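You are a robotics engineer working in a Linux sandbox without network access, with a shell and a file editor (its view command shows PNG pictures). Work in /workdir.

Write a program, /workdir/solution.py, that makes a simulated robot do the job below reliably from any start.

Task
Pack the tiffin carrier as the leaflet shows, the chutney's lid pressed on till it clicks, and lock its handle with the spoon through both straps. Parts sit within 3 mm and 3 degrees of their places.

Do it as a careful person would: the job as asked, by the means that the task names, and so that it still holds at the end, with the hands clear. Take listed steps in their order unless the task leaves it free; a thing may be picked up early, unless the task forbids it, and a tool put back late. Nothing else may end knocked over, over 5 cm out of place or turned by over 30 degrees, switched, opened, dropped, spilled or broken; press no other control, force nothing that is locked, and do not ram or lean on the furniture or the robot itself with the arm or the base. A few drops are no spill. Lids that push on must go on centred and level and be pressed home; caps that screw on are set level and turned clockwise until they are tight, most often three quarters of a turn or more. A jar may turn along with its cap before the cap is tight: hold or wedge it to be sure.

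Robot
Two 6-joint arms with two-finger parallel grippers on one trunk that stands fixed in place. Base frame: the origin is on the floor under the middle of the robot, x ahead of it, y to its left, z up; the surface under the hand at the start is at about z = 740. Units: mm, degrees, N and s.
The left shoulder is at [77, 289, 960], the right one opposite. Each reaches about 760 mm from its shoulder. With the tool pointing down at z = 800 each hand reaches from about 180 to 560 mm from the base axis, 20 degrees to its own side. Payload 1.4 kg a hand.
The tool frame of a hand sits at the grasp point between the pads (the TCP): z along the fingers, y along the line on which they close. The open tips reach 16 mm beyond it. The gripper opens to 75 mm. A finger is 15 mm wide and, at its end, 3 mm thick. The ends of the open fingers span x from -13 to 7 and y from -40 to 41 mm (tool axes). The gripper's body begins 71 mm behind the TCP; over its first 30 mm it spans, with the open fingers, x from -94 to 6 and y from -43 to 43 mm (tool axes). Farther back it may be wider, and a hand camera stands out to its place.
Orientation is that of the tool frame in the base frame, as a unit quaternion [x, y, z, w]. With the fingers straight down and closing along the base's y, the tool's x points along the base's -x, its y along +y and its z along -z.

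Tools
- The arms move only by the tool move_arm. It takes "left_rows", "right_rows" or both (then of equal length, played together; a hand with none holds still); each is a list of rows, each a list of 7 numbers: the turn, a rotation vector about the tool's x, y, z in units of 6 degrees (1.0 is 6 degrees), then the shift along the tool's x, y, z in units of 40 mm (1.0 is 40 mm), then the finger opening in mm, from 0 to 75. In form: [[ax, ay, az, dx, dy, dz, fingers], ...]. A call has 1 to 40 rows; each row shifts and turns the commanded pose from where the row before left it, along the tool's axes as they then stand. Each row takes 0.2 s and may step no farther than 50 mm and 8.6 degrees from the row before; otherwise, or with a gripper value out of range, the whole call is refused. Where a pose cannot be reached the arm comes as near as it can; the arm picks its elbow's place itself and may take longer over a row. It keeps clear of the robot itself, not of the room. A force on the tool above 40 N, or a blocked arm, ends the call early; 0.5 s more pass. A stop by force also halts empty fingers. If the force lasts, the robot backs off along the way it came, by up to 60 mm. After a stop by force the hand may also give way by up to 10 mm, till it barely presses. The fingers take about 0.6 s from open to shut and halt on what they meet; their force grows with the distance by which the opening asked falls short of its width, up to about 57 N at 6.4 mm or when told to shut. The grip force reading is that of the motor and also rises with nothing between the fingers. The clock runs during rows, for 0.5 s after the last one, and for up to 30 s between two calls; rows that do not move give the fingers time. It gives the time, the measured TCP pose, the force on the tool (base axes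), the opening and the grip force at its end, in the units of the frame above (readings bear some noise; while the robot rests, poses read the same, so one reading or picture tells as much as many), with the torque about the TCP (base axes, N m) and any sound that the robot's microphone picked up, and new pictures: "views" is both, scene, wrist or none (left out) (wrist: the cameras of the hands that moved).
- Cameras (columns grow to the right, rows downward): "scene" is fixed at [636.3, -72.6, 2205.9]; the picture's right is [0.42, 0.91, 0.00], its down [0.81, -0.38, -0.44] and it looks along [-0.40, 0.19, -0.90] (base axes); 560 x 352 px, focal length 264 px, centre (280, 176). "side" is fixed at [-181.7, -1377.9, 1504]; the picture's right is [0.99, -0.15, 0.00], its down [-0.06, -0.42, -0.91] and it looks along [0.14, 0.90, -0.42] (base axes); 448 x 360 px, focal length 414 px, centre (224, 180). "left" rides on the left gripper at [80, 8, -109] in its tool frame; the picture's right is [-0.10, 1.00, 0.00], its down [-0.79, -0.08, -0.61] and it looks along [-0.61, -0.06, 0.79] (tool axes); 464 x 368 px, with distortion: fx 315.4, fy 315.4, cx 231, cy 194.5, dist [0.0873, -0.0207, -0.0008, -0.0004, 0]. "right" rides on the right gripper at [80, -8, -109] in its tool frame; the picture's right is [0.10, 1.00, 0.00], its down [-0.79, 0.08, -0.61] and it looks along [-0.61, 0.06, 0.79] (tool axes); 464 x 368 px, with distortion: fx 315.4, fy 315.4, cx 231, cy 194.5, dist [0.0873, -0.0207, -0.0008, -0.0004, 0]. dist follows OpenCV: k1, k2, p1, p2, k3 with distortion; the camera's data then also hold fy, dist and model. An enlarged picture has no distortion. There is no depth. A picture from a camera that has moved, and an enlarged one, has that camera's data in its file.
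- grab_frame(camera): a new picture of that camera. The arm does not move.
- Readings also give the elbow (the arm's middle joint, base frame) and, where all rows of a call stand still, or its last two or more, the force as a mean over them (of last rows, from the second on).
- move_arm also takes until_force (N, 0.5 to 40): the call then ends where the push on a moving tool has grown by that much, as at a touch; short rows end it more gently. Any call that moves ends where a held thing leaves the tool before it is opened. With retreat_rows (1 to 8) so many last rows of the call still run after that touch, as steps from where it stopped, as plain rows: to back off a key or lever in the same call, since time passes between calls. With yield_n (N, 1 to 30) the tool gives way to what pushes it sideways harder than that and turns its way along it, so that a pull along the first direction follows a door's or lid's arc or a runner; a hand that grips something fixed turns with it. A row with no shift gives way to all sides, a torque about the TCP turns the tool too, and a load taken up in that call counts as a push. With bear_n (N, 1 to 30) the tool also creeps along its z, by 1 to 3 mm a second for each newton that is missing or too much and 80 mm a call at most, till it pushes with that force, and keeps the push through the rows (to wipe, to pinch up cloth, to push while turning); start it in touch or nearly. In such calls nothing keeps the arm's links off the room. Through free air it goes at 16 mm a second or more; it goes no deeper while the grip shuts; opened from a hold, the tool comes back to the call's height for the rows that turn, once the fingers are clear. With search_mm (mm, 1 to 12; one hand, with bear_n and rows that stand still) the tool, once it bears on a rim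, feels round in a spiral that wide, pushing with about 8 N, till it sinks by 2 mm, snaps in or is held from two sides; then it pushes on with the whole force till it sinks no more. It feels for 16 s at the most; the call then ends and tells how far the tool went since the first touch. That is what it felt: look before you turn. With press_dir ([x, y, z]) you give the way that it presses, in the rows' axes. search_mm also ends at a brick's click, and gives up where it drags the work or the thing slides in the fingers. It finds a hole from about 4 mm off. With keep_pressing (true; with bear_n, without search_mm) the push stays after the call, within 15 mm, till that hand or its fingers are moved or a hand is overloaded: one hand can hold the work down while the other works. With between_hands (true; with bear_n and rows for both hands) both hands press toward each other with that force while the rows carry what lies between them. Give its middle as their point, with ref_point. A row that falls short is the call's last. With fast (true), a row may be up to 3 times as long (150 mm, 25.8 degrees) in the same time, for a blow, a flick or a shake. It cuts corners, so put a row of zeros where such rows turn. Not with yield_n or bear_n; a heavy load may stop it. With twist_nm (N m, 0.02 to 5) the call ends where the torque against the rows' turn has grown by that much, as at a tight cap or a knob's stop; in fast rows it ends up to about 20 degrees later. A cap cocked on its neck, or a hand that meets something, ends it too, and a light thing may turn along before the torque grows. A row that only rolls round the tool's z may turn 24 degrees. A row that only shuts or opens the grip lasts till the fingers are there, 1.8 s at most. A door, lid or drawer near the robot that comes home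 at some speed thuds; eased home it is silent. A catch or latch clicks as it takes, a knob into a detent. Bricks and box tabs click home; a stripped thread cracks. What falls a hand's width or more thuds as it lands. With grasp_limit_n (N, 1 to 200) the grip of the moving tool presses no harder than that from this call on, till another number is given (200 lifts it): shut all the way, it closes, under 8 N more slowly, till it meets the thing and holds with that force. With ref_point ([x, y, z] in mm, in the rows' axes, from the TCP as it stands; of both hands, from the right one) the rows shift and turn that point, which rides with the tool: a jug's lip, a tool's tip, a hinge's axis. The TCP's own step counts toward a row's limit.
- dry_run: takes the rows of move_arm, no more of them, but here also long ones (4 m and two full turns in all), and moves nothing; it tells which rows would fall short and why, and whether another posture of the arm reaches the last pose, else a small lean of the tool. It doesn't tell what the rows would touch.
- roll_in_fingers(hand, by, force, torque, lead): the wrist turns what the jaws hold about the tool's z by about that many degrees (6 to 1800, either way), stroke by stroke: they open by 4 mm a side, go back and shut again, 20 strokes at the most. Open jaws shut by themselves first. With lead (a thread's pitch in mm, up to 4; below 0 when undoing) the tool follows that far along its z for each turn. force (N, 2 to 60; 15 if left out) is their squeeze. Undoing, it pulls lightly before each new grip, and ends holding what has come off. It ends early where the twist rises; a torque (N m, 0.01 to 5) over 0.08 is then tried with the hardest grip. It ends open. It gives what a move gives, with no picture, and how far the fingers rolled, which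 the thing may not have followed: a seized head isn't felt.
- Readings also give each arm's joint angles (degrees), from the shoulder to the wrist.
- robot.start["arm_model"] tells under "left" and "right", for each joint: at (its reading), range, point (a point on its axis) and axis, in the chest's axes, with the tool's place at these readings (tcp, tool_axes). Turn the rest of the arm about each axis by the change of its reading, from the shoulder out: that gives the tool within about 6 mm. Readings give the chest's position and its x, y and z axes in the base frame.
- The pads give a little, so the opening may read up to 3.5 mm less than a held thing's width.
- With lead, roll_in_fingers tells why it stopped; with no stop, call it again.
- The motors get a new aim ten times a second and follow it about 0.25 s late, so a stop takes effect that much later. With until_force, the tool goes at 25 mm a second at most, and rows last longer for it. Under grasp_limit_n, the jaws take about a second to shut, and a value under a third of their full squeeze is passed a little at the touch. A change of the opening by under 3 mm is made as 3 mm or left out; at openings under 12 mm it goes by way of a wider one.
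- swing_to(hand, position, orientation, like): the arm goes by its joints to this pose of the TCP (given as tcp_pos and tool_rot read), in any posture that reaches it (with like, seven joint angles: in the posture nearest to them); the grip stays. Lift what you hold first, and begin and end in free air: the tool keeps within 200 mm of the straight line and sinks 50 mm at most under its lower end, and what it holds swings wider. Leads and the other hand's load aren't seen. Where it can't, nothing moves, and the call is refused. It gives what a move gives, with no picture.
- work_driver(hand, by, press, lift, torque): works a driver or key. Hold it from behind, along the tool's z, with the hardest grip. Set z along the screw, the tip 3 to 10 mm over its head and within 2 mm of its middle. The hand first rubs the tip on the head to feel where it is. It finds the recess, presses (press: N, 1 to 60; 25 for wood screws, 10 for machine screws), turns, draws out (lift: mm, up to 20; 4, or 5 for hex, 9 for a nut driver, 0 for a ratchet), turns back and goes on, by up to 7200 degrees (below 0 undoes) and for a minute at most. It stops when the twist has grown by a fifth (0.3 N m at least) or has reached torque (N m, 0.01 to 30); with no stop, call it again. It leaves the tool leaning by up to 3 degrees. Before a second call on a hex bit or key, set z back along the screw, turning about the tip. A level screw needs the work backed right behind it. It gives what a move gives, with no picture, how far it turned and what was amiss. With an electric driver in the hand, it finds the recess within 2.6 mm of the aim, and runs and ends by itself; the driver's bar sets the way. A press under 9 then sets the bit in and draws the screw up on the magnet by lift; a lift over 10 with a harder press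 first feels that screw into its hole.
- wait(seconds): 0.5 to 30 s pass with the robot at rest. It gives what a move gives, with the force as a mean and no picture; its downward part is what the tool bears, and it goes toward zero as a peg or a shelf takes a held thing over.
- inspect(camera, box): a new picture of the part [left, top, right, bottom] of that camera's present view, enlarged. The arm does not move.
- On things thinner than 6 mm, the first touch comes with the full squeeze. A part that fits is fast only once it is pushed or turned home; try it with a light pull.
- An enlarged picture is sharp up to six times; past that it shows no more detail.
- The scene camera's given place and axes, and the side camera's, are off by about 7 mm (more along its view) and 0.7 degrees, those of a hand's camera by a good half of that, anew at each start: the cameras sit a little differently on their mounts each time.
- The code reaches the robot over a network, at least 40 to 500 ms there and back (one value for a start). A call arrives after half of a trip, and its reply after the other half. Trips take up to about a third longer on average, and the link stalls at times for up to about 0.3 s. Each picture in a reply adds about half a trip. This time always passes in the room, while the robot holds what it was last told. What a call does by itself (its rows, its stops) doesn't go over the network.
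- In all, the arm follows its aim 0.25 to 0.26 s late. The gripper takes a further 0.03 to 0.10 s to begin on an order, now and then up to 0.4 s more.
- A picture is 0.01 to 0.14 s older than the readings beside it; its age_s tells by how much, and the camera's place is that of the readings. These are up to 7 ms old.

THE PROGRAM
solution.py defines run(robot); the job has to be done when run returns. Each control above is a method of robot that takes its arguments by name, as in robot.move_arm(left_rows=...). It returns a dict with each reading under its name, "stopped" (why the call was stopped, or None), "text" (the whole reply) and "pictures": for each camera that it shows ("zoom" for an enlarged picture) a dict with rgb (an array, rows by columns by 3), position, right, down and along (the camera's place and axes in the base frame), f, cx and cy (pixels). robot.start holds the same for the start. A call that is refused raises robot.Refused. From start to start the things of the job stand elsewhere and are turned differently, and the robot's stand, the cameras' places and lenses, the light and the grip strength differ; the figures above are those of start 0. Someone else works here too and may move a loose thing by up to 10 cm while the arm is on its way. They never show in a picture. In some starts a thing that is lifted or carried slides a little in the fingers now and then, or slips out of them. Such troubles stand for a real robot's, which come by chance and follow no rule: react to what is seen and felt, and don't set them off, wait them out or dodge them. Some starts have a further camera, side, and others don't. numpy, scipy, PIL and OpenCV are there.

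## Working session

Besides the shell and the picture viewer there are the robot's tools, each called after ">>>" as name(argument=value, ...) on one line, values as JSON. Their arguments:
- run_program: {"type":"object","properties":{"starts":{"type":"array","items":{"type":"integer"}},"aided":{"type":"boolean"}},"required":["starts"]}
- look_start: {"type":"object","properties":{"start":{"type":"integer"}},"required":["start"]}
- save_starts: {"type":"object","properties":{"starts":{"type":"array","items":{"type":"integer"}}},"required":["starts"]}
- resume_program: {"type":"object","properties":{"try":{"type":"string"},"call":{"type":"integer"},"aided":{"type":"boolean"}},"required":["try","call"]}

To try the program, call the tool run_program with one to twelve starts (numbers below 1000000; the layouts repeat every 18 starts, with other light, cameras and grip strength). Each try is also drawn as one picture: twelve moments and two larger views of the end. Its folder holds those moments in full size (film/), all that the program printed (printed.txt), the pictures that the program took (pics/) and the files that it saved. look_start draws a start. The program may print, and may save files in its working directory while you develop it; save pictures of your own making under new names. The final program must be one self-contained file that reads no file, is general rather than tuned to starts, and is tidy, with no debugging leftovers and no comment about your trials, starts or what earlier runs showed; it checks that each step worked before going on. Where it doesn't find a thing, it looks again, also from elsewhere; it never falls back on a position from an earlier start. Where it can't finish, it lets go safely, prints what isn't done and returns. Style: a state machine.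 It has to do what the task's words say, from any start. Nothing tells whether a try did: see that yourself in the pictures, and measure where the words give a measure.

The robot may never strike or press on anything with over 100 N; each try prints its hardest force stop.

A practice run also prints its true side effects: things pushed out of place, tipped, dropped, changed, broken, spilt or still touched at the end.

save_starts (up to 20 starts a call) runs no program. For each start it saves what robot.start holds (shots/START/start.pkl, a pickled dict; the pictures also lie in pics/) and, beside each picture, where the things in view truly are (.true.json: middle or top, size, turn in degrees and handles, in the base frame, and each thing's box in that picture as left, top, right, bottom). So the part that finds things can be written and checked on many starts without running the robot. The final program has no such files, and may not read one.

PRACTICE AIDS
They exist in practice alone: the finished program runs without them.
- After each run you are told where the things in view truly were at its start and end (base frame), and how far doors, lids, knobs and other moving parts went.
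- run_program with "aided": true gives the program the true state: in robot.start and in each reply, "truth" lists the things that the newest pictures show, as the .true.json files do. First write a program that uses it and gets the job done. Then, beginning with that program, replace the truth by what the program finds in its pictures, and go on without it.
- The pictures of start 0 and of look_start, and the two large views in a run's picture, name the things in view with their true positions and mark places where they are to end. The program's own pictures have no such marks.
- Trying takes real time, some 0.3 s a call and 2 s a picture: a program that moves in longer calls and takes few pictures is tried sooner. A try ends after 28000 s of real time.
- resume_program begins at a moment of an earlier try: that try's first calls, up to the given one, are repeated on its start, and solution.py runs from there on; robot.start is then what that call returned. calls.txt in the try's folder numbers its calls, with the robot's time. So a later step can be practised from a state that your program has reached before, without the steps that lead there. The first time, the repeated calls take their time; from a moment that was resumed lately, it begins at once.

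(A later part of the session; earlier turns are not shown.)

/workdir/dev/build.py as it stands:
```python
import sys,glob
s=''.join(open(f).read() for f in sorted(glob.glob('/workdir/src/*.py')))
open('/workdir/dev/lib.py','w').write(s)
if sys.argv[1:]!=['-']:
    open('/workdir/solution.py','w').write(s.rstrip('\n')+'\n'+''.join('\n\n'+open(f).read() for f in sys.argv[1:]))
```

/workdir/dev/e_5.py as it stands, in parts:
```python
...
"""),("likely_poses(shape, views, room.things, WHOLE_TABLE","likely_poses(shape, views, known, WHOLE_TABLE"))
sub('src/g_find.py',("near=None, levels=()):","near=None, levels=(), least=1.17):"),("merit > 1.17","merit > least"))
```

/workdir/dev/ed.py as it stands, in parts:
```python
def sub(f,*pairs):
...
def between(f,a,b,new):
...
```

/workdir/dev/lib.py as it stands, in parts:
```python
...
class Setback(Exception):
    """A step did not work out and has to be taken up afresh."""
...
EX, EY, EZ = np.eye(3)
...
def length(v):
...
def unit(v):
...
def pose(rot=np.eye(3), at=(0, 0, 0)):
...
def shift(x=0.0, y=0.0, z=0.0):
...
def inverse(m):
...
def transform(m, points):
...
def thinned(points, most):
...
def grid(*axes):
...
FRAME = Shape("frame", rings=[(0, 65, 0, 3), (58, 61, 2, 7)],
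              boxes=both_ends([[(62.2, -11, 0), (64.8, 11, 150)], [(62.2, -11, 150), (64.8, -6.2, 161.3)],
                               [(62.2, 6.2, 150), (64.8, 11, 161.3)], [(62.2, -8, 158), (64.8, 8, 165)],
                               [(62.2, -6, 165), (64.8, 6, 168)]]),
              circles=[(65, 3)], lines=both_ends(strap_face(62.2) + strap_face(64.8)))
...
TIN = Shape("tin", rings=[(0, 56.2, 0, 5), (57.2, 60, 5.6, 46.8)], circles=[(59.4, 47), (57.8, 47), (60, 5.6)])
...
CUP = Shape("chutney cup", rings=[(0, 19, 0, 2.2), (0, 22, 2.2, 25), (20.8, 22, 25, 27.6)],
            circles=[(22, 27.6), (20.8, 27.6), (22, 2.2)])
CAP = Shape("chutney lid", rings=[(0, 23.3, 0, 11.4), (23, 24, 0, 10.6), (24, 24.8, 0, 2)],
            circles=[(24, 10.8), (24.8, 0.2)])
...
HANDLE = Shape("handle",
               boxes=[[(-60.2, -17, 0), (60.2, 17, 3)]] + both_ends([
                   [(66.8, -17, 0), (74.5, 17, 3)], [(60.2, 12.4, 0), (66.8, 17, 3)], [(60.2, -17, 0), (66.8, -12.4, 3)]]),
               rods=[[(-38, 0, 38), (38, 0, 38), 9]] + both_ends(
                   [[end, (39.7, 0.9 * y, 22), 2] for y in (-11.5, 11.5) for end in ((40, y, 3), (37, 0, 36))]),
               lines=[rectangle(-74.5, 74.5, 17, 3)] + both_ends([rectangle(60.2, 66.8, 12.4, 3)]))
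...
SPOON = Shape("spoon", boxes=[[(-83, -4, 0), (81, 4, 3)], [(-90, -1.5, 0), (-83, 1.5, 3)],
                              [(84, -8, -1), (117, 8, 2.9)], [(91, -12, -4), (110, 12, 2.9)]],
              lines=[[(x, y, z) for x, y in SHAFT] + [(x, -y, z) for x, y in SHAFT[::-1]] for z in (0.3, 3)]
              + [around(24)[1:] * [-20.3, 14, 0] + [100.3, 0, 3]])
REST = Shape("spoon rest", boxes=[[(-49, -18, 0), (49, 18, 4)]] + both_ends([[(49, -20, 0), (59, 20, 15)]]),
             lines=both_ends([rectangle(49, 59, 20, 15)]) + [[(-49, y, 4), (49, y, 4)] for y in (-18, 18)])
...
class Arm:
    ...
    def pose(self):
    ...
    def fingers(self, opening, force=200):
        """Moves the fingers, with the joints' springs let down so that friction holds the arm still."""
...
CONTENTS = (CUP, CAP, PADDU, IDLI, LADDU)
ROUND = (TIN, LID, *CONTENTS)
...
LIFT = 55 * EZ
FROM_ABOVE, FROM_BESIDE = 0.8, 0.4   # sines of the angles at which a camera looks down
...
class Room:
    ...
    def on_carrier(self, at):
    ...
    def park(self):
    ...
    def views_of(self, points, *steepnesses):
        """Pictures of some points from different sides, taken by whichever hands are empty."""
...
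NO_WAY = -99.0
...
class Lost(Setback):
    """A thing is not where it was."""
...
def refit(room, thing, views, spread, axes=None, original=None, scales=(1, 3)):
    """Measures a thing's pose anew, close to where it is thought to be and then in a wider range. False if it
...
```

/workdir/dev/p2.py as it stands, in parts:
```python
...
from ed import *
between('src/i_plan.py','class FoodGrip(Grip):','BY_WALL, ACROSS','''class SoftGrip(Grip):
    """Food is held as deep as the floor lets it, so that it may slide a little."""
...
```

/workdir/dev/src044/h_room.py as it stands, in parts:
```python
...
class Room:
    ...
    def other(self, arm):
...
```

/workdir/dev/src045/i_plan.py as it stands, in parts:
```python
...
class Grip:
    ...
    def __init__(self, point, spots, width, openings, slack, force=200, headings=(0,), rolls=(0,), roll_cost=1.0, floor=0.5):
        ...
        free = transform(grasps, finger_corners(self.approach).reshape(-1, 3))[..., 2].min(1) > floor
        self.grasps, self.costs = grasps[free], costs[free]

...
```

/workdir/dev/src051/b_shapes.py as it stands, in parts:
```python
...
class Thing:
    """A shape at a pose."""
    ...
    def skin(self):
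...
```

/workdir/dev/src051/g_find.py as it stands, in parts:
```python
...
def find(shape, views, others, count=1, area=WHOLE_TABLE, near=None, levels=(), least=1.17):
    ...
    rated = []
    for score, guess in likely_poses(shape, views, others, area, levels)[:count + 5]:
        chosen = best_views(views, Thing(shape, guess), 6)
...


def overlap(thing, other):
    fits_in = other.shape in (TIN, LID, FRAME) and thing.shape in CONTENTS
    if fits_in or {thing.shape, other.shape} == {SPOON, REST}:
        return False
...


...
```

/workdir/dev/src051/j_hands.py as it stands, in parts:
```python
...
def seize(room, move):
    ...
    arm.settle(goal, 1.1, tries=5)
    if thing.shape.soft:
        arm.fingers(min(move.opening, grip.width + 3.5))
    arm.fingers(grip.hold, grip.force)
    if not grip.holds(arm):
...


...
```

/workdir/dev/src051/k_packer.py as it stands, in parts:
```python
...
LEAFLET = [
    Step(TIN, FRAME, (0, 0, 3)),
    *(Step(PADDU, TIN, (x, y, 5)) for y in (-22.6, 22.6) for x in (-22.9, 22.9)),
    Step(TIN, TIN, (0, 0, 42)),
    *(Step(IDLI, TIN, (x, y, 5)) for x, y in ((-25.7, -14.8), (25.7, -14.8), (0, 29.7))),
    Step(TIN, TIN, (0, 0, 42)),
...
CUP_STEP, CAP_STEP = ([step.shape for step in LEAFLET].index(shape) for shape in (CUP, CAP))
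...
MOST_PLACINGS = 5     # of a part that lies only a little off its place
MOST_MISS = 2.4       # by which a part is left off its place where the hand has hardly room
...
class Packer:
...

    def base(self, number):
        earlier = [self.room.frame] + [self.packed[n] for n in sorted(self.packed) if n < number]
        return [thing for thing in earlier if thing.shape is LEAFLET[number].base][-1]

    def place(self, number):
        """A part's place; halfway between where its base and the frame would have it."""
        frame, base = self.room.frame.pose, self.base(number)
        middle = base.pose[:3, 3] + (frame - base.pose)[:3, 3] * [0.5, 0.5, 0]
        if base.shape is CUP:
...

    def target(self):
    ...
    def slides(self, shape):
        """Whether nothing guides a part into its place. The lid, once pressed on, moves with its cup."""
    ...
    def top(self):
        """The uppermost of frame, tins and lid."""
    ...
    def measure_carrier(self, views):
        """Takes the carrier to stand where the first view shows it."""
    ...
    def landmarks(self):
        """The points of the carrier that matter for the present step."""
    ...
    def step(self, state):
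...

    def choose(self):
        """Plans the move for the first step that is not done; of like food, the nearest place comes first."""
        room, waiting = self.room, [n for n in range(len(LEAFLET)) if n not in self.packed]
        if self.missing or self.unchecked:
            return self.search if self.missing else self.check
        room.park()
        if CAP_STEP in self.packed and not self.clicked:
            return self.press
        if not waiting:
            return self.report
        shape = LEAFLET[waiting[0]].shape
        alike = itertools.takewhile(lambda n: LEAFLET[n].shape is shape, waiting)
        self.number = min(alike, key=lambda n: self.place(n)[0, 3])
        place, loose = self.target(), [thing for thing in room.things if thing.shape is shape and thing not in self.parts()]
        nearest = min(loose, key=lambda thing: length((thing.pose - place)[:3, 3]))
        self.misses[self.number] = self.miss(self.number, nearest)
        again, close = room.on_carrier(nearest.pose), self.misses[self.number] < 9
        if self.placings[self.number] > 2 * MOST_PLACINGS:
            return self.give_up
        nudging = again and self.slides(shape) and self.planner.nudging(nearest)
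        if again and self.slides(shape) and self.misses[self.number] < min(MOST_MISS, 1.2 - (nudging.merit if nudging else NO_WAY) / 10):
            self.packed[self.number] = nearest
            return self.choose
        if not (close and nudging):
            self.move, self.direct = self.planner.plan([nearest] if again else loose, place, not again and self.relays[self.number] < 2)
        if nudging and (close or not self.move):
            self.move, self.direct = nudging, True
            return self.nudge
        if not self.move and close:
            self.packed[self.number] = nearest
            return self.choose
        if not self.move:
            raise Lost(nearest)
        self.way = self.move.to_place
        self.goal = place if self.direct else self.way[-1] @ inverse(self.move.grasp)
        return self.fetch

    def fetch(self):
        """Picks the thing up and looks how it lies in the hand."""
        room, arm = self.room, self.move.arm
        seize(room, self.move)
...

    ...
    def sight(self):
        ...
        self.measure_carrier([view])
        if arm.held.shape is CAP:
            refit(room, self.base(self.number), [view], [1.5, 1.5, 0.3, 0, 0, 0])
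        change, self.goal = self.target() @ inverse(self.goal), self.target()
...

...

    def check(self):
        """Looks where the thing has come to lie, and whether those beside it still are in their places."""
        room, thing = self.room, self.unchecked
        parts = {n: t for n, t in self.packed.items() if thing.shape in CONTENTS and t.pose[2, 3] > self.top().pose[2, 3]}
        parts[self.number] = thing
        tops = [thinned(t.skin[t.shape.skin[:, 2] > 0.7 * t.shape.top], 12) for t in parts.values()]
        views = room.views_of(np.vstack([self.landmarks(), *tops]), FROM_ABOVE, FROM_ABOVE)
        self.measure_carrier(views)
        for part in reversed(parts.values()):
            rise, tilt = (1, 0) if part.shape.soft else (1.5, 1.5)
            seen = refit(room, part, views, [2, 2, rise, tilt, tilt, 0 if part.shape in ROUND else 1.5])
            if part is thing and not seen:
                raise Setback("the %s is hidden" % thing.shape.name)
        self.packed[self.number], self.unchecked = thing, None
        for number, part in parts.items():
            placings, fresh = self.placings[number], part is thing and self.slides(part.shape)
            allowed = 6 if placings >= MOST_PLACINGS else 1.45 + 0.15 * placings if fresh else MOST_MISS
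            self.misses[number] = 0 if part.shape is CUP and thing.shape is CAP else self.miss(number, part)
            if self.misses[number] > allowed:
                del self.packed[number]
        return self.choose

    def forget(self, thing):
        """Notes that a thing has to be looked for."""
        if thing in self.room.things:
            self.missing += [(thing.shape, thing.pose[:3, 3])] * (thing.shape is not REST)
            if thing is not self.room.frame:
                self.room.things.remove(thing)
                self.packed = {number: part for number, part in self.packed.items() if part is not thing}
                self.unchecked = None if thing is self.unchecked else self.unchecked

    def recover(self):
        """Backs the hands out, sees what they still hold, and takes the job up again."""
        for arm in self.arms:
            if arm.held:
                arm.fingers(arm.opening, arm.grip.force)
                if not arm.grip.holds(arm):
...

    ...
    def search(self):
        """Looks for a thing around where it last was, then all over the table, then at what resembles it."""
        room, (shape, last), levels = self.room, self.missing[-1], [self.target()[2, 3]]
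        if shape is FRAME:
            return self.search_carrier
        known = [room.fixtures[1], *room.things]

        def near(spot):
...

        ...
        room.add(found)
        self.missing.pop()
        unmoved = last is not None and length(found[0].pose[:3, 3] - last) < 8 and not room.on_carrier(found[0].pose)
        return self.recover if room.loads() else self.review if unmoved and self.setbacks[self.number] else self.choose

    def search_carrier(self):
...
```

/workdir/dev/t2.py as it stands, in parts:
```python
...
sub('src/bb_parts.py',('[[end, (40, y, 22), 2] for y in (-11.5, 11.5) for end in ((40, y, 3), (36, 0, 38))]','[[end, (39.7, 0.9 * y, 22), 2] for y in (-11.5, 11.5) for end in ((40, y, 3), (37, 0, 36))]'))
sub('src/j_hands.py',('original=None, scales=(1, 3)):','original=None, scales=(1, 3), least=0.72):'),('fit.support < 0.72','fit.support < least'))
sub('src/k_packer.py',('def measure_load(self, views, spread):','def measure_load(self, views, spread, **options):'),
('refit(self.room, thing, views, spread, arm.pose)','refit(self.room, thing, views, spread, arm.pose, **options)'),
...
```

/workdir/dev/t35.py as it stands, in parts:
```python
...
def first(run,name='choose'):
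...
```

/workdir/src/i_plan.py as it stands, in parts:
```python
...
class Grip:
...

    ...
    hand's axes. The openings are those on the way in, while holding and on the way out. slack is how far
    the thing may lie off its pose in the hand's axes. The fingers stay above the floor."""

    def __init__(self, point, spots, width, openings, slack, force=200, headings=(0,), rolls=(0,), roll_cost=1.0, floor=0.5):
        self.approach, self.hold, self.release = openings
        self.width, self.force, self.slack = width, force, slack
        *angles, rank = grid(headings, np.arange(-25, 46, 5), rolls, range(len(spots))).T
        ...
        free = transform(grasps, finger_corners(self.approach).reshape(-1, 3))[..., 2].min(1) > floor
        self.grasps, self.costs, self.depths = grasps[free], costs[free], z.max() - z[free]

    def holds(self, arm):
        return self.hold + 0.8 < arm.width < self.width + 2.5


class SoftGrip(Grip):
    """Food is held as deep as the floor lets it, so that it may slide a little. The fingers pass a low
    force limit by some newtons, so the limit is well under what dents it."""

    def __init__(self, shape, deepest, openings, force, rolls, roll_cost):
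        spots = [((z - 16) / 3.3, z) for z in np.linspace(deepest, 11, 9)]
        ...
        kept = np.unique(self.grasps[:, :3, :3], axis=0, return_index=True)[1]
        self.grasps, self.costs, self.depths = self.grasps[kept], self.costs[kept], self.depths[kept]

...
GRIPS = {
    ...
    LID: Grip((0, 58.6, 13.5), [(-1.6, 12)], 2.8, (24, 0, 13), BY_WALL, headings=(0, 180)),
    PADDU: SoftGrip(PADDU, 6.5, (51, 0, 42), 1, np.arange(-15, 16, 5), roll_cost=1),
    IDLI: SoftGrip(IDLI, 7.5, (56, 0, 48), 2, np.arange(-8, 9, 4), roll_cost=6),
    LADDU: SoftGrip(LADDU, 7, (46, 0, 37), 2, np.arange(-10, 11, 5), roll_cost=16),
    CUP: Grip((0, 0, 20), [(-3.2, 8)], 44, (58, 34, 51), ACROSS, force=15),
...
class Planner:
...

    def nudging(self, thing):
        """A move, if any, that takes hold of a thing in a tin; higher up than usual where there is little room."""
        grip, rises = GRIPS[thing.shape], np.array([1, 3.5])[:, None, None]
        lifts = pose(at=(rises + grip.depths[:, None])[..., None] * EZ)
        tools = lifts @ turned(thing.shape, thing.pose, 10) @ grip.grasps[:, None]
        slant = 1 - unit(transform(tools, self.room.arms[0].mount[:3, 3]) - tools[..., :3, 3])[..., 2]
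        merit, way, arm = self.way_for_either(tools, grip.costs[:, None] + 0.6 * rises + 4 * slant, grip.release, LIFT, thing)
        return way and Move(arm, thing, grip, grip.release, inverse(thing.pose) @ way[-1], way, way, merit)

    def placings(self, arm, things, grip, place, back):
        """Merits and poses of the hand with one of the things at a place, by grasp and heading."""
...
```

```bash
cd /workdir; cat > /tmp/e1.py <<'E'
import sys; sys.path.insert(0,'dev')
from ed import *
sub('src/i_plan.py',
("""    the thing may lie off its pose in the hand's axes. The fingers stay above the floor.\"\"\"
""","""    the thing may lie off its pose in the hand's axes. The fingers stay above the floor.\"\"\"
    steps = ()
"""),
("self.width, self.force, self.slack = width, force, slack","self.point, self.width, self.force, self.slack = point, width, force, slack"),
("self.grasps, self.costs, self.depths = grasps[free], costs[free], z.max() - z[free]","self.grasps, self.costs = grasps[free], costs[free]"),
("return self.hold + 0.8 < arm.width < self.width + 2.5","return 0.7 * self.hold + 0.3 * self.width < arm.width < self.width + 2.5"),
("""    force limit by some newtons, so the limit is well under what dents it.\"\"\"
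""","""    force limit by some newtons as they meet it, so they first close in by steps, until they feel it.\"\"\"
"""),
("def __init__(self, shape, deepest, openings, force, rolls, roll_cost):","def __init__(self, shape, deepest, openings, steps, force, rolls, roll_cost):"),
("self.grasps, self.costs, self.depths = self.grasps[kept], self.costs[kept], self.depths[kept]","self.grasps, self.costs, self.steps = self.grasps[kept], self.costs[kept], steps"),
("(51, 0, 42), 1,","(51, 0, 42), (42, 39, 36, 40, 37, 34, 38, 35, 32), 1,"),
("(56, 0, 48), 2,","(56, 0, 48), (49,), 2,"),
("(46, 0, 37), 2,","(46, 0, 37), (37,), 2,"),
)
between('src/i_plan.py','    def nudging(','    def placings(','''    def nudging(self, thing):
        """A move, if any, that takes hold of a thing in a tin; with the pads' very corners where there is little room."""
        grip, spots = GRIPS[thing.shape], grid((-4, 0, 3.5), [0], (12, 14.5))[:, None, None]
        tools = turned(thing.shape, thing.pose, 10) @ pose(grip.grasps[:, None, :3, :3], grip.point) @ pose(at=-spots)
        slant = 1 - unit(transform(tools, self.room.arms[0].mount[:3, 3]) - tools[..., :3, 3])[..., 2]
        costs = grip.costs[:, None] + np.abs(spots - 11 * EZ) @ [0.5, 0, 0.6] + 4 * slant
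        merit, way, arm = self.way_for_either(tools, costs, grip.release, LIFT, thing)
        return way and Move(arm, thing, grip, grip.release, inverse(thing.pose) @ way[-1], way, way, merit)

''')
sub('src/j_hands.py',("""    if thing.shape.soft:
        arm.fingers(min(move.opening, grip.width + 3.5))
""","""    for opening in grip.steps:
        arm.fingers(min(move.opening, opening))
        if arm.reply[arm.side + "_finger_force"] > 1.6 and arm.width < grip.width:
            break
"""))
sub('src/g_find.py',("""    if fits_in or {thing.shape, other.shape} == {SPOON, REST}:""","""    if fits_in or (thing.shape, other.shape) in ((TIN, FRAME), (CAP, CUP), (SPOON, REST), (SPOON, HANDLE)):"""),
("[:count + 5]","[:count + 6]"))
E
python3 /tmp/e1.py; cat dev/ed.py; grep -n "def placings" src/i_plan.py; cat dev/wrap.py | head -70; cat dev/e9.py; cat dev/t40.py
```

```text
def sub(f,*pairs):
    f='/workdir/'+f;s=open(f).read()
    for a,b in pairs:
        assert a in s,(f,a)
        s=s.replace(a,b)
    open(f,'w').write(s)
def between(f,a,b,new):
    f='/workdir/'+f;s=open(f).read();i=s.index(a);j=s.index(b,i+1) if b else len(s)
    open(f,'w').write(s[:i]+new+s[j:])
160:    def placings(self, arm, things, grip, place, back):
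_run=run
CALLS=[];FITS=[];TRACE=open('trace.txt','w')
np.set_printoptions(suppress=True,linewidth=170,precision=1)
import re
CALL0=[0]
import builtins
def print(*a): note('!!',*a)
def note(*a): builtins.print(re.sub(' +',' ',' '.join(map(str,(CALL0[0]+len(CALLS),)+a))).replace('[ ','[').replace(' ]',']').replace('-0. ','0 ').replace('. ',' '),file=TRACE,flush=True)
class Spy:
    def __init__(s,r): s.r=r;s.start=r.start;s.Refused=r.Refused
    def __getattr__(s,n):
        def f(**k):
            o=getattr(s.r,n)(**k);CALLS.append((n,k,{a:b for a,b in o.items() if a!='pictures'}))
            x=[l for l in o['text'].split('\n') if not l.startswith(('left','right','time','chest','taken'))]
            if o['stopped'] or x and n!='inspect': note('!!',n,o['stopped'],x)
            return o
        return f
def hook(cls,name,after):
    old=getattr(cls,name)
    def new(*a,**k):
        r=old(*a,**k);after(r,*a,**k);return r
    setattr(cls,name,new)
def _seen(v,*a,**k): v.n=NV[0];keep(v,'',call=len(CALLS))
hook(Arm,'look',_seen);hook(Arm,'look_at',_seen)
QUIET=[0]
def _fit(r,f,shape,guess,views,spread,others=(),axes=None):
    if QUIET[0]: return
    ns=[getattr(v,'n',-1) for v in views]
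    FITS.append(dict(shape=shape.name,guess=guess,views=ns,spread=spread,others=[(t.shape.name,t.pose) for t in others],axes=axes,parts=[(t.shape.name,t.pose) for t in getattr(shape,"parts",[])],**f.__dict__))
    note('F%d'%(len(FITS)-1),shape.name,ns,f.pose[:3,3],'d',twist_between(guess,f.pose),'sup %.2f seen %.2f'%(f.support,f.seen),f.doubt)
hook(Arm,'bear',lambda r,a,rest,pt,f:note('bear',f[2],transform(a.pose,pt)-transform(a.pose_at(rest),pt),a.q-rest,'F',np.array(a.reply[a.side+'_force'])))
hook(Fit,'__init__',_fit)
hook(Arm,'settle',lambda r,a,g,*x,**k:note('settle',a.side[0],g[:3,3],twist_between(g,a.pose),'F',np.array(a.reply[a.side+'_force'])))
hook(Arm,'fingers',lambda r,a,*x,**k:note('fingers',a.side[0],x,a.width,a.reply[a.side+'_finger_force']))
def run(robot):
    try: _run(Spy(robot))
    finally: save();pickle.dump(CALLS,open('calls.pkl','wb'));pickle.dump(FITS,open('fits.pkl','wb'))
def run(robot):
    import json,glob,time
    cfg=json.load(open('/workdir/dev/cfg.json'))
    if 'resume' in cfg:
        p,name=load_state(sorted(glob.glob('/workdir/runs/%s*/state%04d*'%tuple(cfg['resume'])),key=os.path.getmtime)[0],robot);state=getattr(p,cfg.get('state',name));CALL0[0]=cfg['resume'][1]
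        p.__dict__.setdefault('misses',{n:0 for n in p.packed});p.planner.__dict__.setdefault('failed',[]);p.room.__dict__.setdefault('left_edge',0)
        for a in p.arms:
            a.__dict__.setdefault('grip',None)
            if a.doubt.ndim==3: a.lag,a.load,a.doubt=FRICTION_LAG.copy(),0.,np.diag(np.r_[AIM_DOUBT,np.full(6,.06),0]**2)
        exec(cfg.get('exec',''))
    else:
        p=Packer(robot);state=p.survey
        if cfg.get('scene'):
            s=next(s for s in(0,3,4,7,8,11,13,17) if pickle.load(open(f'/workdir/shots/{s}/start.pkl','rb'))['left_tcp_pos']==robot.start['left_tcp_pos'])
            load_scene(p.arms,p.room,s);p.room.park();state=p.orient
    while state:
        n=state.__name__;QUIET[0]=n=='survey'
        p.survey_views=p.survey_views if not p.room.frame else []
        dump_state((p,n),'state%04d_%s.pkl'%(CALL0[0]+len(CALLS),n),robot)
        if n=='choose' and len(p.packed)>=cfg.get('upto',99) or sum(p.setbacks.values())>cfg.get('setbacks',99): break
        if n in('fetch','nudge'): m=p.move;note('== '+('MOVE' if n=='fetch' else 'NUDGE'),p.number,m.thing.shape.name,m.arm.side[0],hpr(m.to_thing[-1]),hpr(m.to_place[-1]),'m%.1f'%m.merit,'' if p.direct else 'RELAY')
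        else: note('--',n,round(time.process_time()),__import__('resource').getrusage(0).ru_maxrss//1000)
        state=p.step(state)
        if n=='check' and p.direct and state==p.choose: t=p.move.thing;note('== PLACED' if p.number in p.packed else '!! OFF',transform(inverse(p.place(p.number)),t.pose[:3,3]),'t%.1f'%tilt_of(t.pose),[k for k in range(p.number) if k not in p.packed] or '')
def hpr(T):
    h,r,p=Rotation.from_matrix(T[:3,:3]@FINGERS_DOWN).as_euler('ZXY',degrees=True);return '%d,%d,%d'%(round(h),round(-p),round(r))
from dv import *
import re
for r in sys.argv[1:]:
    tr=open(rundir(r)+'/trace.txt').read().split('\n');last=None
    for l in tr:
        if '-- choose' in l: last=int(l.split()[0])
        if re.search(r'MOVE \d+ (paddu|idli|laddu)',l):
            p,_=load_state(rundir(r)+'/state%04d_choose.pkl'%last)
            for a in p.arms: a.q=PARKED.copy()
            p.number=int(l.split()[3]);sh=LEAFLET[p.number].shape
            loose=[t for t in p.room.things if t.shape is sh and t not in p.parts()]
            if not loose: continue
            t0=time.time();m,d=p.planner.plan(loose,p.target(),True)
            tip=lambda m:(sh.middle-transform(m.grasp,16*EZ))[2]
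            print(r[-2:],' '.join(l.split()[3:]),'->',m and (m.arm.side[0],hpr(m.to_thing[-1]),hpr(m.to_place[-1]),'m%.1f deep %.1f gap %.1f'%(m.merit,tip(m),p.room.clearance(m.to_place[-1][None],m.grip.release,m.thing)[0])),'' if d else 'RELAY','%.0fs'%(time.time()-t0),flush=True)
```

```bash
cd /workdir; cat > /tmp/e2.py <<'E'
import sys; sys.path.insert(0,'dev')
from ed import *
f='src/k_packer.py'
between(f,'    def base(','    def place(','''    def base(self, number):
        """The part on which another one lies, or a stand-in where that part belongs."""
        below = [n for n in range(number) if LEAFLET[n].shape is LEAFLET[number].base]
        if not below:
            return self.room.frame
        return self.packed.get(below[-1]) or Thing(LEAFLET[number].base, self.place(below[-1]))

''')
between(f,'    def choose(','    def fetch(','''    def choose(self):
        """Turns to the first step that is not done; of like food, the nearest place comes first."""
        waiting = [n for n in range(len(LEAFLET)) if n not in self.packed]
        if self.missing or self.unchecked:
            return self.search if self.missing else self.check
        self.room.park()
        if CAP_STEP in self.packed and not self.clicked:
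            return self.press
        if not waiting:
            return self.report
        alike = itertools.takewhile(lambda n: LEAFLET[n].shape is LEAFLET[waiting[0]].shape, waiting)
        self.number = min(alike, key=lambda n: self.place(n)[0, 3])
        return self.plan if self.placings[self.number] <= 2 * MOST_PLACINGS else self.give_up

    def plan(self):
        """Plans the step's move. A part that is nearly in its place is nudged, where that is likely to help."""
        shape, place = LEAFLET[self.number].shape, self.target()
        loose = [thing for thing in self.room.things if thing.shape is shape and thing not in self.parts()]
        nearest = min(loose, key=lambda thing: length((thing.pose - place)[:3, 3]))
        miss = self.misses[self.number] = self.miss(self.number, nearest)
        again, close = self.room.on_carrier(nearest.pose), miss < 9 or shape is CAP and self.clicked
        sliding = again and self.slides(shape)
        nudging = sliding and self.planner.nudging(nearest)
        good_enough = sliding and miss < min(MOST_MISS, 1.2 - (nudging.merit if nudging else NO_WAY) / 10)
        self.move, self.direct = None, True
        if not (good_enough or close and nudging):
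            may_relay = not again and self.relays[self.number] < 2
            self.move, self.direct = self.planner.plan([nearest] if again else loose, place, may_relay)
        if self.move:
            self.way = self.move.to_place
            self.goal = place if self.direct else self.way[-1] @ inverse(self.move.grasp)
            return self.fetch
        if nudging and not good_enough:
            self.move = nudging
            return self.nudge
        if not close:
            raise Lost(nearest)
        self.packed[self.number] = nearest
        return self.choose

''')
between(f,'    def check(','    def recover(','''    def check(self):
        """Looks where the thing has come to lie, and whether those beside it still are in their places."""
        room, thing = self.room, self.unchecked
        parts = {n: t for n, t in self.packed.items() if thing.shape in CONTENTS and t.pose[2, 3] > self.top().pose[2, 3]}
        parts[self.number] = thing
        covered = parts.pop(CUP_STEP, None) if CAP_STEP in parts else None
        tops = [thinned(t.skin[t.shape.skin[:, 2] > 0.7 * t.shape.top], 12) for t in parts.values()]
        views = room.views_of(np.vstack([self.landmarks(), *tops]), FROM_ABOVE, FROM_ABOVE)
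        self.measure_carrier(views)
        for part in reversed(parts.values()):
            rise, tilt = (1, 0) if part.shape.soft else (1.5, 1.5)
            seen = refit(room, part, views, [2, 2, rise, tilt, tilt, 0 if part.shape in ROUND else 1.5])
            if part is thing and not seen:
                raise Setback("the %s is hidden" % thing.shape.name)
        if covered and self.clicked:
            covered.pose = parts[CAP_STEP].pose @ inverse(shift(*LEAFLET[CAP_STEP].offset))
        self.packed[self.number], self.unchecked = thing, None
        for number, part in parts.items():
            placings, fresh = self.placings[number], part is thing and self.slides(part.shape)
            allowed = 6 if placings >= MOST_PLACINGS else 1.45 + 0.15 * placings if fresh else MOST_MISS
            self.misses[number] = self.miss(number, part)
            if self.misses[number] > allowed:
                del self.packed[number]
        return self.choose

    def forget(self, thing):
        """Notes that a thing has to be looked for. If it was packed, what was to follow it has to wait."""
        if thing in self.room.things:
            self.missing += [(thing.shape, thing.pose[:3, 3])] * (thing.shape is not REST)
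            if thing is not self.room.frame:
                self.room.things.remove(thing)
                self.direct = self.direct and thing not in self.parts()
                self.packed = {number: part for number, part in self.packed.items() if part is not thing}
                self.unchecked = None if thing is self.unchecked else self.unchecked

''')
sub(f,("        if arm.held.shape is CAP:\n","        if arm.held.shape is CAP and not self.clicked:\n"),
("room, (shape, last), levels = self.room, self.missing[-1], [self.target()[2, 3]]","room, (shape, last) = self.room, self.missing[-1]"),
("        known = [room.fixtures[1], *room.things]\n","        known, levels = [room.fixtures[1], *room.things], {round(self.target()[2, 3]), round(self.top().pose[2, 3] + 5)}\n"),
("""        self.missing.pop()
        unmoved""","""        self.missing.pop()
        if shape is LEAFLET[self.number].shape and self.miss(self.number, found[0]) < 6:
            self.unchecked = found[0]
        unmoved"""))
sub('dev/e9.py',("if n=='check' and p.direct and state==p.choose: t=p.move.thing;","if n=='check' and state==p.choose: "),("        state=p.step(state)","        t=p.unchecked;state=p.step(state)"))
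E
python3 /tmp/e2.py; grep -n "self.move\b\|self.move\." src/k_packer.py | head -40; grep -n "class Thing" -A22 src/b_shapes.py; cat dev/b.sh
```

```text
42:        self.number, self.move, self.direct, self.goal, self.way = 0, None, True, None, None
134:                self.planner.failed.append(self.move.to_thing[-1])
198:        self.move, self.direct = None, True
201:            self.move, self.direct = self.planner.plan([nearest] if again else loose, place, may_relay)
202:        if self.move:
203:            self.way = self.move.to_place
204:            self.goal = place if self.direct else self.way[-1] @ inverse(self.move.grasp)
207:            self.move = nudging
216:        room, arm = self.room, self.move.arm
217:        seize(room, self.move)
226:        arm, thing = self.move.arm, self.move.thing
229:        seize(self.room, self.move)
242:        room, arm, points = self.room, self.move.arm, self.landmarks()
260:        arm, self.direct = self.move.arm, False
269:        room, arm = self.room, self.move.arm
292:        self.align(views, turned_by=0.3 if self.move.thing.shape is SPOON else 1)
293:        refit_load(self.room, self.move.arm, views, spread)
298:        room, arm = self.room, self.move.arm
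328:        arm, (thing,) = self.move.arm, self.room.loads()
346:        room, arm = self.room, self.move.arm
461:            self.way = self.direct and count % 3 and count < MOST_SETBACKS and self.planner.onward(self.move.arm, self.goal)
90:class Thing:
91-    """A shape at a pose."""
92-
93-    def __init__(self, shape, at):
94-        self.shape, self.pose = shape, at
95-
96-    @property
97-    def middle(self):
98-        return transform(self.pose, self.shape.middle)
99-
100-    @property
101-    def skin(self):
102-        return transform(self.pose, self.shape.skin)
103-
104-    def distance(self, points):
105-        return self.shape.distance((points - self.pose[:3, 3]) @ self.pose[:3, :3])
106-
107-
108-def gap_to(things, points, most):
109-    """Distance of each point from the nearest of the things, up to a most."""
110-    gaps = np.full(points.shape[:-1], float(most))
111-    squares = np.einsum("...i,...i", points, points)
112-    for thing in things:
#!/bin/bash
cd /workdir; [ -n "$1" ] && echo "$1" > dev/cfg.json; python3 dev/build.py dev/util.py dev/e9.py dev/wrap.py && python3 -m py_compile solution.py
```

```bash
cd /workdir; ls runs/051_start84/state01[3-6]* runs/051_start85/state08[7-9]* runs/051_start83/state085* runs/051_start71/state08[5-9]*; python3 - <<'E'
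import sys; sys.path.insert(0,'dev')
from ed import *
sub('dev/e9.py',("""    if 'resume' in cfg:
""","""    for c in cfg.get('among',[]):
        p,_=load_state(sorted(glob.glob('/workdir/runs/%s*/state%04d*'%tuple(c[:2])),key=os.path.getmtime)[0],robot)
        if all(np.abs(np.subtract(a.reply[a.side+'_tcp_pos'],robot.start[a.side+'_tcp_pos'])).max()<3 for a in p.arms) and abs(p.arms[0].reply['time']-robot.start['time'])<60: cfg['resume']=c[:2];cfg.update(*c[2:])
    if 'resume' in cfg:
"""))
E
dev/b.sh '{"among":[["051_start84",144,{"upto":3}],["051_start85",879],["051_start83",853],["051_start71",858]],"setbacks":8}'; python3 dev/build.py -; grep -n '' runs/051_start84/trace.txt | sed -n '/:13[0-9] /,/:16[0-9] /p' | cut -c1-150 | head -30
```

```text
runs/051_start71/state0858_check.pkl
runs/051_start71/state0862_choose.pkl
runs/051_start71/state0862_recover.pkl
runs/051_start71/state0862_search.pkl
runs/051_start83/state0853_choose.pkl
runs/051_start83/state0855_nudge.pkl
runs/051_start84/state0144_recover.pkl
runs/051_start84/state0156_choose.pkl
runs/051_start84/state0156_search.pkl
runs/051_start85/state0878_sight.pkl
runs/051_start85/state0879_recover.pkl
runs/051_start85/state0880_sight.pkl
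runs/051_start85/state0882_bring.pkl
runs/051_start85/state0884_recover.pkl
runs/051_start85/state0886_sight.pkl
runs/051_start85/state0888_bring.pkl
runs/051_start85/state0890_recover.pkl
runs/051_start85/state0892_bring.pkl
runs/051_start85/state0892_put_aside.pkl
runs/051_start85/state0895_recover.pkl
runs/051_start85/state0898_bring.pkl
runs/051_start85/state0898_put_aside.pkl
25:130 settle l [432.7 8.5 940.9] [-0.9 0.6 0.2 -0.1 0 0.] F [4.6 -3 0.5]
26:132 settle l [432.8 8.4 922.8] [0.4 -0.5 0 -0.2 0 0.] F [-5 3 -2.8]
27:136 settle l [432.8 8.3 904.6] [-0.9 0.5 -0.3 0 0.3 0.] F [-0.8 0.4 -2.9]
28:140 settle l [432.9 8.2 886.5] [-0.6 0.3 0.6 0 0.4 0.1] F [-2.1 0.7 -3.2]
29:143 settle l [432.9 8.2 868.3] [-0.1 0.3 0.2 -0.1 0.2 -0.1] F [1.4 -1.9 -2.3]
30:144 !! move_arm stopped in row 6 (left hand): the held thing left the tool; the commanded pose is now the measured one ['stopped in row 6 (left han
31:144 !! Setback: the left arm was stopped: stopped in row 6 (left hand): the held thing left the tool; the commanded pose is now the measured one
32:144 -- recover 57 442
33:147 fingers l (0.0, 200) 0.0 41.1
34:150 fingers l (13,) 13.0 0.1
35:151 settle l [434.3 7.1 880.] [-0.1 0 -3 0.2 0.2 -0.] F [0.5 0.5 -1.9]
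36:152 settle l [433.3 7.5 908.] [-1.1 0.9 1.1 0 0 -0.] F [-1.4 0.7 -2.3]
37:153 settle l [432.4 7.9 936.1] [1.1 -0.6 1.2 -0.2 -0.3 -0.] F [-5.9 2.8 -2.3]
38:154 settle l [431.4 8.3 964.1] [0 0.4 0.5 -0.2 -0.3 -0.] F [-5.7 3.1 -3.3]
39:156 fingers l (75,) 74.6 0.0
40:156 -- choose 57 442
41:156 -- search 57 442
42:227 F8 tin [87, 86, 88] [848.9 624.9 747.] d [2.9 7.9 4.2 0 0 -0.] sup 0.45 seen 2.46 [0.5 0.5 0.5 0 0 0.]
43:227 F9 tin [87, 86, 88] [849.2 621 746.5] d [3.2 4 4.5 0 0 -0.] sup 0.45 seen 2.46 [0.5 0.5 0.5 0 0 0.]
44:227 F10 tin [86, 87, 88] [724.2 667.9 744.9] d [4.2 5.9 2.9 0 0 0.] sup 0.38 seen 1.70 [0.5 0.5 0.5 0 0 0.]
45:227 F11 tin [86, 87, 88] [715.7 661.6 741.] d [-4.3 2.6 -1.7 0 0 0.] sup 0.36 seen 1.70 [0.5 0.5 0.6 0 0 0.]
46:233 F12 tin [89, 90, 91] [836 623.2 746.5] d [2 6.2 4.5 0 0 0.] sup 0.36 seen 2.47 [0.8 0.7 0.7 0 0 0.]
47:233 F13 tin [89, 90, 91] [837.8 622.2 746.6] d [3.8 5.2 3.9 0 0 0.] sup 0.39 seen 2.47 [0.8 0.7 0.7 0 0 0.]
48:233 F14 tin [89, 90, 91] [784.2 611.7 740.7] d [4.2 -5.3 -2 0 0 0.] sup 0.35 seen 2.46 [0.6 0.6 0.7 0 0 0.]
49:233 F15 tin [89, 90, 91] [781.6 609.4 734.4] d [1.6 -7.6 -7.6 0 0 -0.] sup 0.39 seen 2.45 [0.6 0.6 0.7 0 0 0.]
50:239 F16 tin [92, 94, 93] [195.7 671 738.2] d [-2.3 -3 -4.6 0 0 -0.] sup 0.61 seen 2.44 [0.3 0.3 0.3 0 0 0.]
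51:239 F17 tin [92, 94, 93] [204.9 670.7 740.] d [0.9 -0.3 -2 0 0 -0.] sup 0.58 seen 2.43 [0.3 0.3 0.3 0 0 0.]
52:239 F18 tin [92, 94, 93] [202.8 576.4 743.9] d [-1.2 1.4 1.9 0 0 0.] sup 0.52 seen 1.93 [0.2 0.3 0.3 0 0 0.]
53:239 F19 tin [92, 94, 93] [201.7 580.7 740.] d [-2.3 5.7 -2.7 0 0 0.] sup 0.55 seen 2.00 [0.2 0.3 0.3 0 0 0.]
54:239 F20 tin [92, 94, 93] [185.8 631.3 745.4] d [-0.2 5.3 2.7 0 0 -0.] sup 0.66 seen 2.42 [0.2 0.3 0.3 0 0 0.]
```

>>> resume_program(try="051_start84", call=144)

```text
start 84: the program ran to its end; ended at 690 s after 133 calls; force stops 0; side effects: none; picture: runs/053_start84/film.png
truly, at the start (base frame, mm): carrier frame middle [490.0, 10.0, 824.0], turned -77.0 degrees; tiffin tin middle [360.0, 174.0, 763.0], turned 84.0 degrees; tiffin tin middle [340.0, 334.0, 763.0], turned 94.0 degrees; tiffin tin middle [540.0, 418.0, 763.0], turned -31.0 degrees; shallow tiffin lid middle [556.0, 171.0, 748.0], turned -81.0 degrees; fried paddu dumpling middle [352.0, -145.0, 757.0], turned -96.0 degrees; fried paddu dumpling middle [508.0, -128.0, 757.0], turned -81.0 degrees; fried paddu dumpling middle [366.0, -222.0, 757.0], turned -103.0 degrees; fried paddu dumpling middle [430.0, -161.0, 757.0], turned 15.0 degrees; small idli middle [514.0, -396.0, 753.0], turned 135.0 degrees; small idli middle [431.0, -288.0, 754.0], turned -6.0 degrees; small idli middle [501.0, -233.0, 754.0], turned -83.0 degrees; boondi laddu middle [667.0, -255.0, 755.0], turned 119.0 degrees; boondi laddu middle [723.0, -325.0, 755.0], turned 136.0 degrees; chutney cup middle [355.0, 50.0, 754.0], turned 86.0 degrees; carrier handle middle [666.0, 33.0, 763.0], turned 86.0 degrees
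truly, at the end (base frame, mm): carrier frame middle [490.0, 10.0, 824.0], turned -77.0 degrees; tiffin tin middle [490.0, 10.0, 767.0], turned 15.0 degrees; tiffin tin middle [340.0, 334.0, 763.0], turned 94.0 degrees; tiffin tin middle [540.0, 418.0, 763.0], turned -31.0 degrees; shallow tiffin lid middle [556.0, 171.0, 748.0], turned -81.0 degrees; fried paddu dumpling middle [473.0, -19.0, 761.0], turned -133.0 degrees; fried paddu dumpling middle [508.0, -128.0, 757.0], turned -81.0 degrees; fried paddu dumpling middle [465.0, 28.0, 761.0], turned -71.0 degrees; fried paddu dumpling middle [430.0, -161.0, 757.0], turned 15.0 degrees; small idli middle [514.0, -396.0, 753.0], turned 135.0 degrees; small idli middle [431.0, -288.0, 754.0], turned -6.0 degrees; small idli middle [501.0, -233.0, 754.0], turned -83.0 degrees; boondi laddu middle [667.0, -255.0, 755.0], turned 119.0 degrees; boondi laddu middle [723.0, -325.0, 755.0], turned 136.0 degrees; chutney cup middle [355.0, 50.0, 754.0], turned 86.0 degrees; carrier handle middle [666.0, 33.0, 763.0], turned 86.0 degrees
```

>>> resume_program(try="051_start85", call=879)

```text
start 85: the program ran to its end; ended at 3514 s after 545 calls; force stops 0; side effects: none; picture: runs/054_start85/film.png
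truly, at the start (base frame, mm): carrier frame middle [446.0, 111.0, 824.0], turned -111.0 degrees; tiffin tin middle [271.0, 255.0, 763.0], turned 91.0 degrees; tiffin tin middle [276.0, 402.0, 763.0], turned 95.0 degrees; tiffin tin middle [444.0, 423.0, 763.0], turned 97.0 degrees; shallow tiffin lid middle [437.0, 273.0, 748.0], turned 87.0 degrees; fried paddu dumpling middle [296.0, -102.0, 757.0], turned 91.0 degrees; fried paddu dumpling middle [297.0, -179.0, 757.0], turned -119.0 degrees; fried paddu dumpling middle [314.0, -256.0, 757.0], turned -91.0 degrees; fried paddu dumpling middle [380.0, -23.0, 757.0], turned -146.0 degrees; small idli middle [575.0, -272.0, 750.0], turned 57.0 degrees; small idli middle [390.0, -251.0, 754.0], turned 56.0 degrees; small idli middle [584.0, 183.0, 750.0], turned 91.0 degrees; boondi laddu middle [451.0, -149.0, 759.0], turned 174.0 degrees; boondi laddu middle [476.0, -297.0, 755.0], turned -179.0 degrees; chutney cup middle [297.0, 154.0, 754.0], turned 80.0 degrees; carrier handle middle [638.0, 393.0, 763.0], turned 60.0 degrees
truly, at the end (base frame, mm): carrier frame middle [446.0, 111.0, 824.0], turned -111.0 degrees; tiffin tin middle [447.0, 110.0, 809.0], turned -91.0 degrees; tiffin tin middle [447.0, 110.0, 767.0], turned -90.0 degrees; tiffin tin middle [446.0, 110.0, 851.0], turned -15.0 degrees; shallow tiffin lid middle [437.0, 273.0, 748.0], turned 87.0 degrees; fried paddu dumpling middle [418.0, 98.0, 761.0], turned 55.0 degrees; fried paddu dumpling middle [459.0, 80.0, 761.0], turned -121.0 degrees; fried paddu dumpling middle [478.0, 124.0, 761.0], turned -1.0 degrees; fried paddu dumpling middle [436.0, 140.0, 761.0], turned -97.0 degrees; small idli middle [474.0, 99.0, 800.0], turned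 -90.0 degrees; small idli middle [442.0, 139.0, 800.0], turned -24.0 degrees; small idli middle [423.0, 92.0, 800.0], turned 5.0 degrees; boondi laddu middle [432.0, 140.0, 847.0], turned -79.0 degrees; boondi laddu middle [416.0, 96.0, 847.0], turned -175.0 degrees; chutney cup middle [463.0, 103.0, 846.0], turned 169.0 degrees; carrier handle middle [638.0, 393.0, 763.0], turned 60.0 degrees
```

>>> resume_program(try="051_start83", call=853)

```text
start 83: the program ran to its end; ended at 3005 s after 419 calls; force stops 0; side effects: none; picture: runs/055_start83/film.png
truly, at the start (base frame, mm): carrier frame middle [500.0, 10.0, 824.0], turned -108.0 degrees; tiffin tin middle [339.0, 142.0, 763.0], turned 89.0 degrees; tiffin tin middle [355.0, 292.0, 763.0], turned 80.0 degrees; tiffin tin middle [512.0, 355.0, 763.0], turned 83.0 degrees; shallow tiffin lid middle [550.0, 193.0, 748.0], turned 108.0 degrees; fried paddu dumpling middle [323.0, -156.0, 757.0], turned -84.0 degrees; fried paddu dumpling middle [323.0, -236.0, 757.0], turned -47.0 degrees; fried paddu dumpling middle [324.0, -316.0, 757.0], turned -10.0 degrees; fried paddu dumpling middle [504.0, -356.0, 757.0], turned -35.0 degrees; small idli middle [472.0, -132.0, 754.0], turned -61.0 degrees; small idli middle [417.0, -336.0, 754.0], turned -125.0 degrees; small idli middle [634.0, -354.0, 750.0], turned 63.0 degrees; boondi laddu middle [483.0, -235.0, 759.0], turned 175.0 degrees; boondi laddu middle [365.0, -67.0, 756.0], turned -62.0 degrees; chutney cup middle [294.0, 25.0, 754.0], turned 84.0 degrees; carrier handle middle [727.0, 256.0, 763.0], turned 6.0 degrees
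truly, at the end (base frame, mm): carrier frame middle [498.0, 9.0, 824.0], turned -106.0 degrees; tiffin tin middle [497.0, 8.0, 809.0], turned -13.0 degrees; tiffin tin middle [498.0, 9.0, 767.0], turned -59.0 degrees; tiffin tin middle [498.0, 8.0, 851.0], turned 16.0 degrees; shallow tiffin lid middle [497.0, 8.0, 878.0], turned 33.0 degrees; fried paddu dumpling middle [471.0, -7.0, 761.0], turned -110.0 degrees; fried paddu dumpling middle [482.0, 37.0, 761.0], turned 131.0 degrees; fried paddu dumpling middle [513.0, -19.0, 761.0], turned -164.0 degrees; fried paddu dumpling middle [525.0, 25.0, 761.0], turned -83.0 degrees; small idli middle [476.0, -13.0, 800.0], turned -148.0 degrees; small idli middle [490.0, 37.0, 800.0], turned -36.0 degrees; small idli middle [527.0, 0.0, 800.0], turned 57.0 degrees; boondi laddu middle [480.0, 38.0, 847.0], turned -66.0 degrees; boondi laddu middle [468.0, -7.0, 848.0], turned 53.0 degrees; chutney cup middle [515.0, 4.0, 846.0], turned 149.0 degrees; carrier handle middle [498.0, 8.0, 910.0], turned 74.0 degrees
```

```bash
cd /workdir; for r in 053_start84 054_start85 055_start83; do echo $r; grep -E '!!|==' runs/$r/trace.txt | cut -c1-140; done; grep -E ' F[0-9]+ ' runs/054_start85/trace.txt | cut -c1-130 | head -30; grep -n "chutney lid" runs/051_start85/trace.txt | head -8 | cut -c1-150
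```

```text
053_start84
167 == PLACED [-0.2 0.8 -0.] t0.6 
169 == MOVE 1 paddu r -40,5,10 -7,5,10 m-5.3 
182 !! move_arm stopped in row 4 (right hand): the held thing left the tool; the commanded pose is now the measured one ['stopped in row 4 (
209 == PLACED [-0.2 0.8 0.1] t0.0 
211 == MOVE 2 paddu l 40,0,-10 33,0,-10 m-5.0 
214 !! Setback: the paddu is not where it was
225 == MOVE 2 paddu l -90,25,10 -132,25,10 m-5.1 
276 !! OFF [1.6 -1.1 0.1] t0.0 
054_start85
949 !! Setback: the chutney lid is not to be seen
1011 !! Setback: the chutney lid is not to be seen
1124 !! Setback: the chutney lid is not to be seen
1186 !! Setback: the chutney lid is not to be seen
1249 !! Setback: the chutney lid is not to be seen
1364 !! Setback: the chutney lid is not to be seen
1424 !! Setback: the chutney lid is not to be seen
055_start83
855 == NUDGE 12 laddu l 19,5,-10 19,5,-10 m-12.7 
879 == PLACED [-1.2 -0.2 0.3] t0.0 [11]
881 == MOVE 11 laddu r -20,45,0 99,45,0 m-3.5 
925 == PLACED [-0.3 -0.9 0.1] t0.0 
927 == MOVE 13 chutney lid l -70,25,0 -46,25,0 m-1.7 
971 == PLACED [-1.4 1.4 0.7] t0.2 
986 !! move_arm None ['heard: snap']
994 == PLACED [-0.6 0.2 -0.2] t0.2 
996 == MOVE 14 lid l 20,30,0 -51,30,0 m-1.7 
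1053 == PLACED [-0.3 0.1 -0.6] t0.3 
1055 == MOVE 15 handle l 5,45,-10 0,45,-10 m-1.0 RELAY
1086 == MOVE 15 handle l 0,0,-20 74,0,-20 m-0.4 
1141 == PLACED [1.3 1.2 1.] t0.8 
1143 == MOVE 16 spoon r 89,0,-24 90,0,-24 m-4.9 RELAY
1187 == MOVE 16 spoon r 90,4,0 74,5,0 m-1.1 
1270 == PLACED [1 0.8 0.2] t0.6 
1272 !! The carrier is packed and locked.
892 F0 chutney lid [1, 0, 2] [518.4 -42.9 742.6] d [-1.6 6.2 0.6 0 0 0.] sup 0.46 seen 0.53 [0.3 0.5 0.5 0 0 0.]
1064 F1 lid [62, 58, 66, 64, 63, 80] [434.3 271.9 740.7] d [-0.4 0.9 0.2 0 0 -0.] sup 0.92 seen 4.07 [0.4 0.3 0.6 0 0 0.]
1064 F2 handle [70, 65, 60, 59, 58, 63] [635.8 390.9 739.4] d [0.2 0 0 0 0 0.] sup 0.99 seen 5.02 [0.5 0.3 0.7 0 0 0.5]
1064 F3 spoon rest [83, 71, 77, 68, 67, 69] [570.2 -100.3 740.6] d [-0.3 0.1 0.2 0 0 0.] sup 1.00 seen 5.33 [0.4 0.4 0.7 0 0 0.4]
1064 F4 spoon [83, 71, 77, 69, 63, 68] [567.8 -91 755.6] d [-0.3 0.1 -0.1 0 0 -0.] sup 1.00 seen 4.80 [0.4 0.6 0.8 0 0 0.2]
1130 F5 chutney lid [113, 114, 115] [434.1 63.9 828.1] d [4.1 2 -1.9 0 0 -0.] sup 0.43 seen 0.82 [0.4 0.3 0.3 0 0 0.]
1303 F6 lid [174, 176, 183, 188, 175, 171] [434.7 271 740.9] d [0.4 -0.9 0.1 0 0 -0.] sup 0.95 seen 3.94 [0.3 0.3 0.6 0 0 0.]
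1303 F7 handle [173, 176, 175, 177, 178, 171] [636.1 390.5 739.2] d [0.3 -0.3 -0.2 0 0 0.1] sup 0.99 seen 4.59 [0.4 0.4 0.6 0 0 0.
1303 F8 spoon rest [187, 193, 178, 177, 180, 190] [570.2 -100.2 741.2] d [0.1 0.1 0.6 0 0 0.1] sup 1.00 seen 5.19 [0.4 0.3 0.7 0 0
1303 F9 spoon [193, 187, 180, 190, 186, 177] [568.1 -90.7 756.] d [0.3 0.2 0.4 0 0 -0.] sup 1.00 seen 4.16 [0.4 0.5 0.6 0 0 0.2]
1370 F10 chutney lid [226, 228, 227] [490.4 -50.2 742.7] d [-5.6 1.9 0.7 0 0 0.] sup 0.56 seen 0.51 [0.5 0.2 0.3 0 0 0.]
636:860 == MOVE 13 chutney lid l -60,10,0 -21,10,0 m-1.4 
638:863 F167 chutney lid [179] [275.7 41 739.3] d [0.9 -0.7 -1 0 0 0.] sup 0.95 seen 0.73 [0.1 0.2 0.3 0 0 0.]
640:865 F168 chutney lid [180] [275.6 40.5 739.2] d [-0.1 -0.4 -0.1 0 0 0.] sup 0.96 seen 0.73 [0.1 0.2 0.3 0 0 0.]
647:878 F169 chutney lid [181] [274.1 46.5 802.5] d [1 -1 -0.3 -0.7 -0.7 0.] sup 0.98 seen 0.55 [0.1 0.1 0.3 0.2 0.2 0.]
658:884 F173 chutney lid [183] [461 102.3 885.5] d [0.5 -0.2 0.3 -0.1 -0.2 -0.] sup 0.27 seen 0.49 [0.2 0.1 0.3 0.1 0.4 0.]
659:884 F174 chutney lid [183] [457.9 103.5 883.] d [-2.6 1 -2.1 0.7 1.7 0.] sup 0.44 seen 0.54 [0.3 0.1 0.6 0.4 0.6 0.]
660:884 F175 chutney lid [183] [457.5 103.4 886.6] d [-3 0.9 1.5 6.3 12.9 0.2] sup 0.64 seen 0.49 [0.4 0.2 0.8 0.4 0.4 0.]
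661:884 !! Setback: the chutney lid has slid in the fingers
```

View /workdir/runs/054_start85/film.png

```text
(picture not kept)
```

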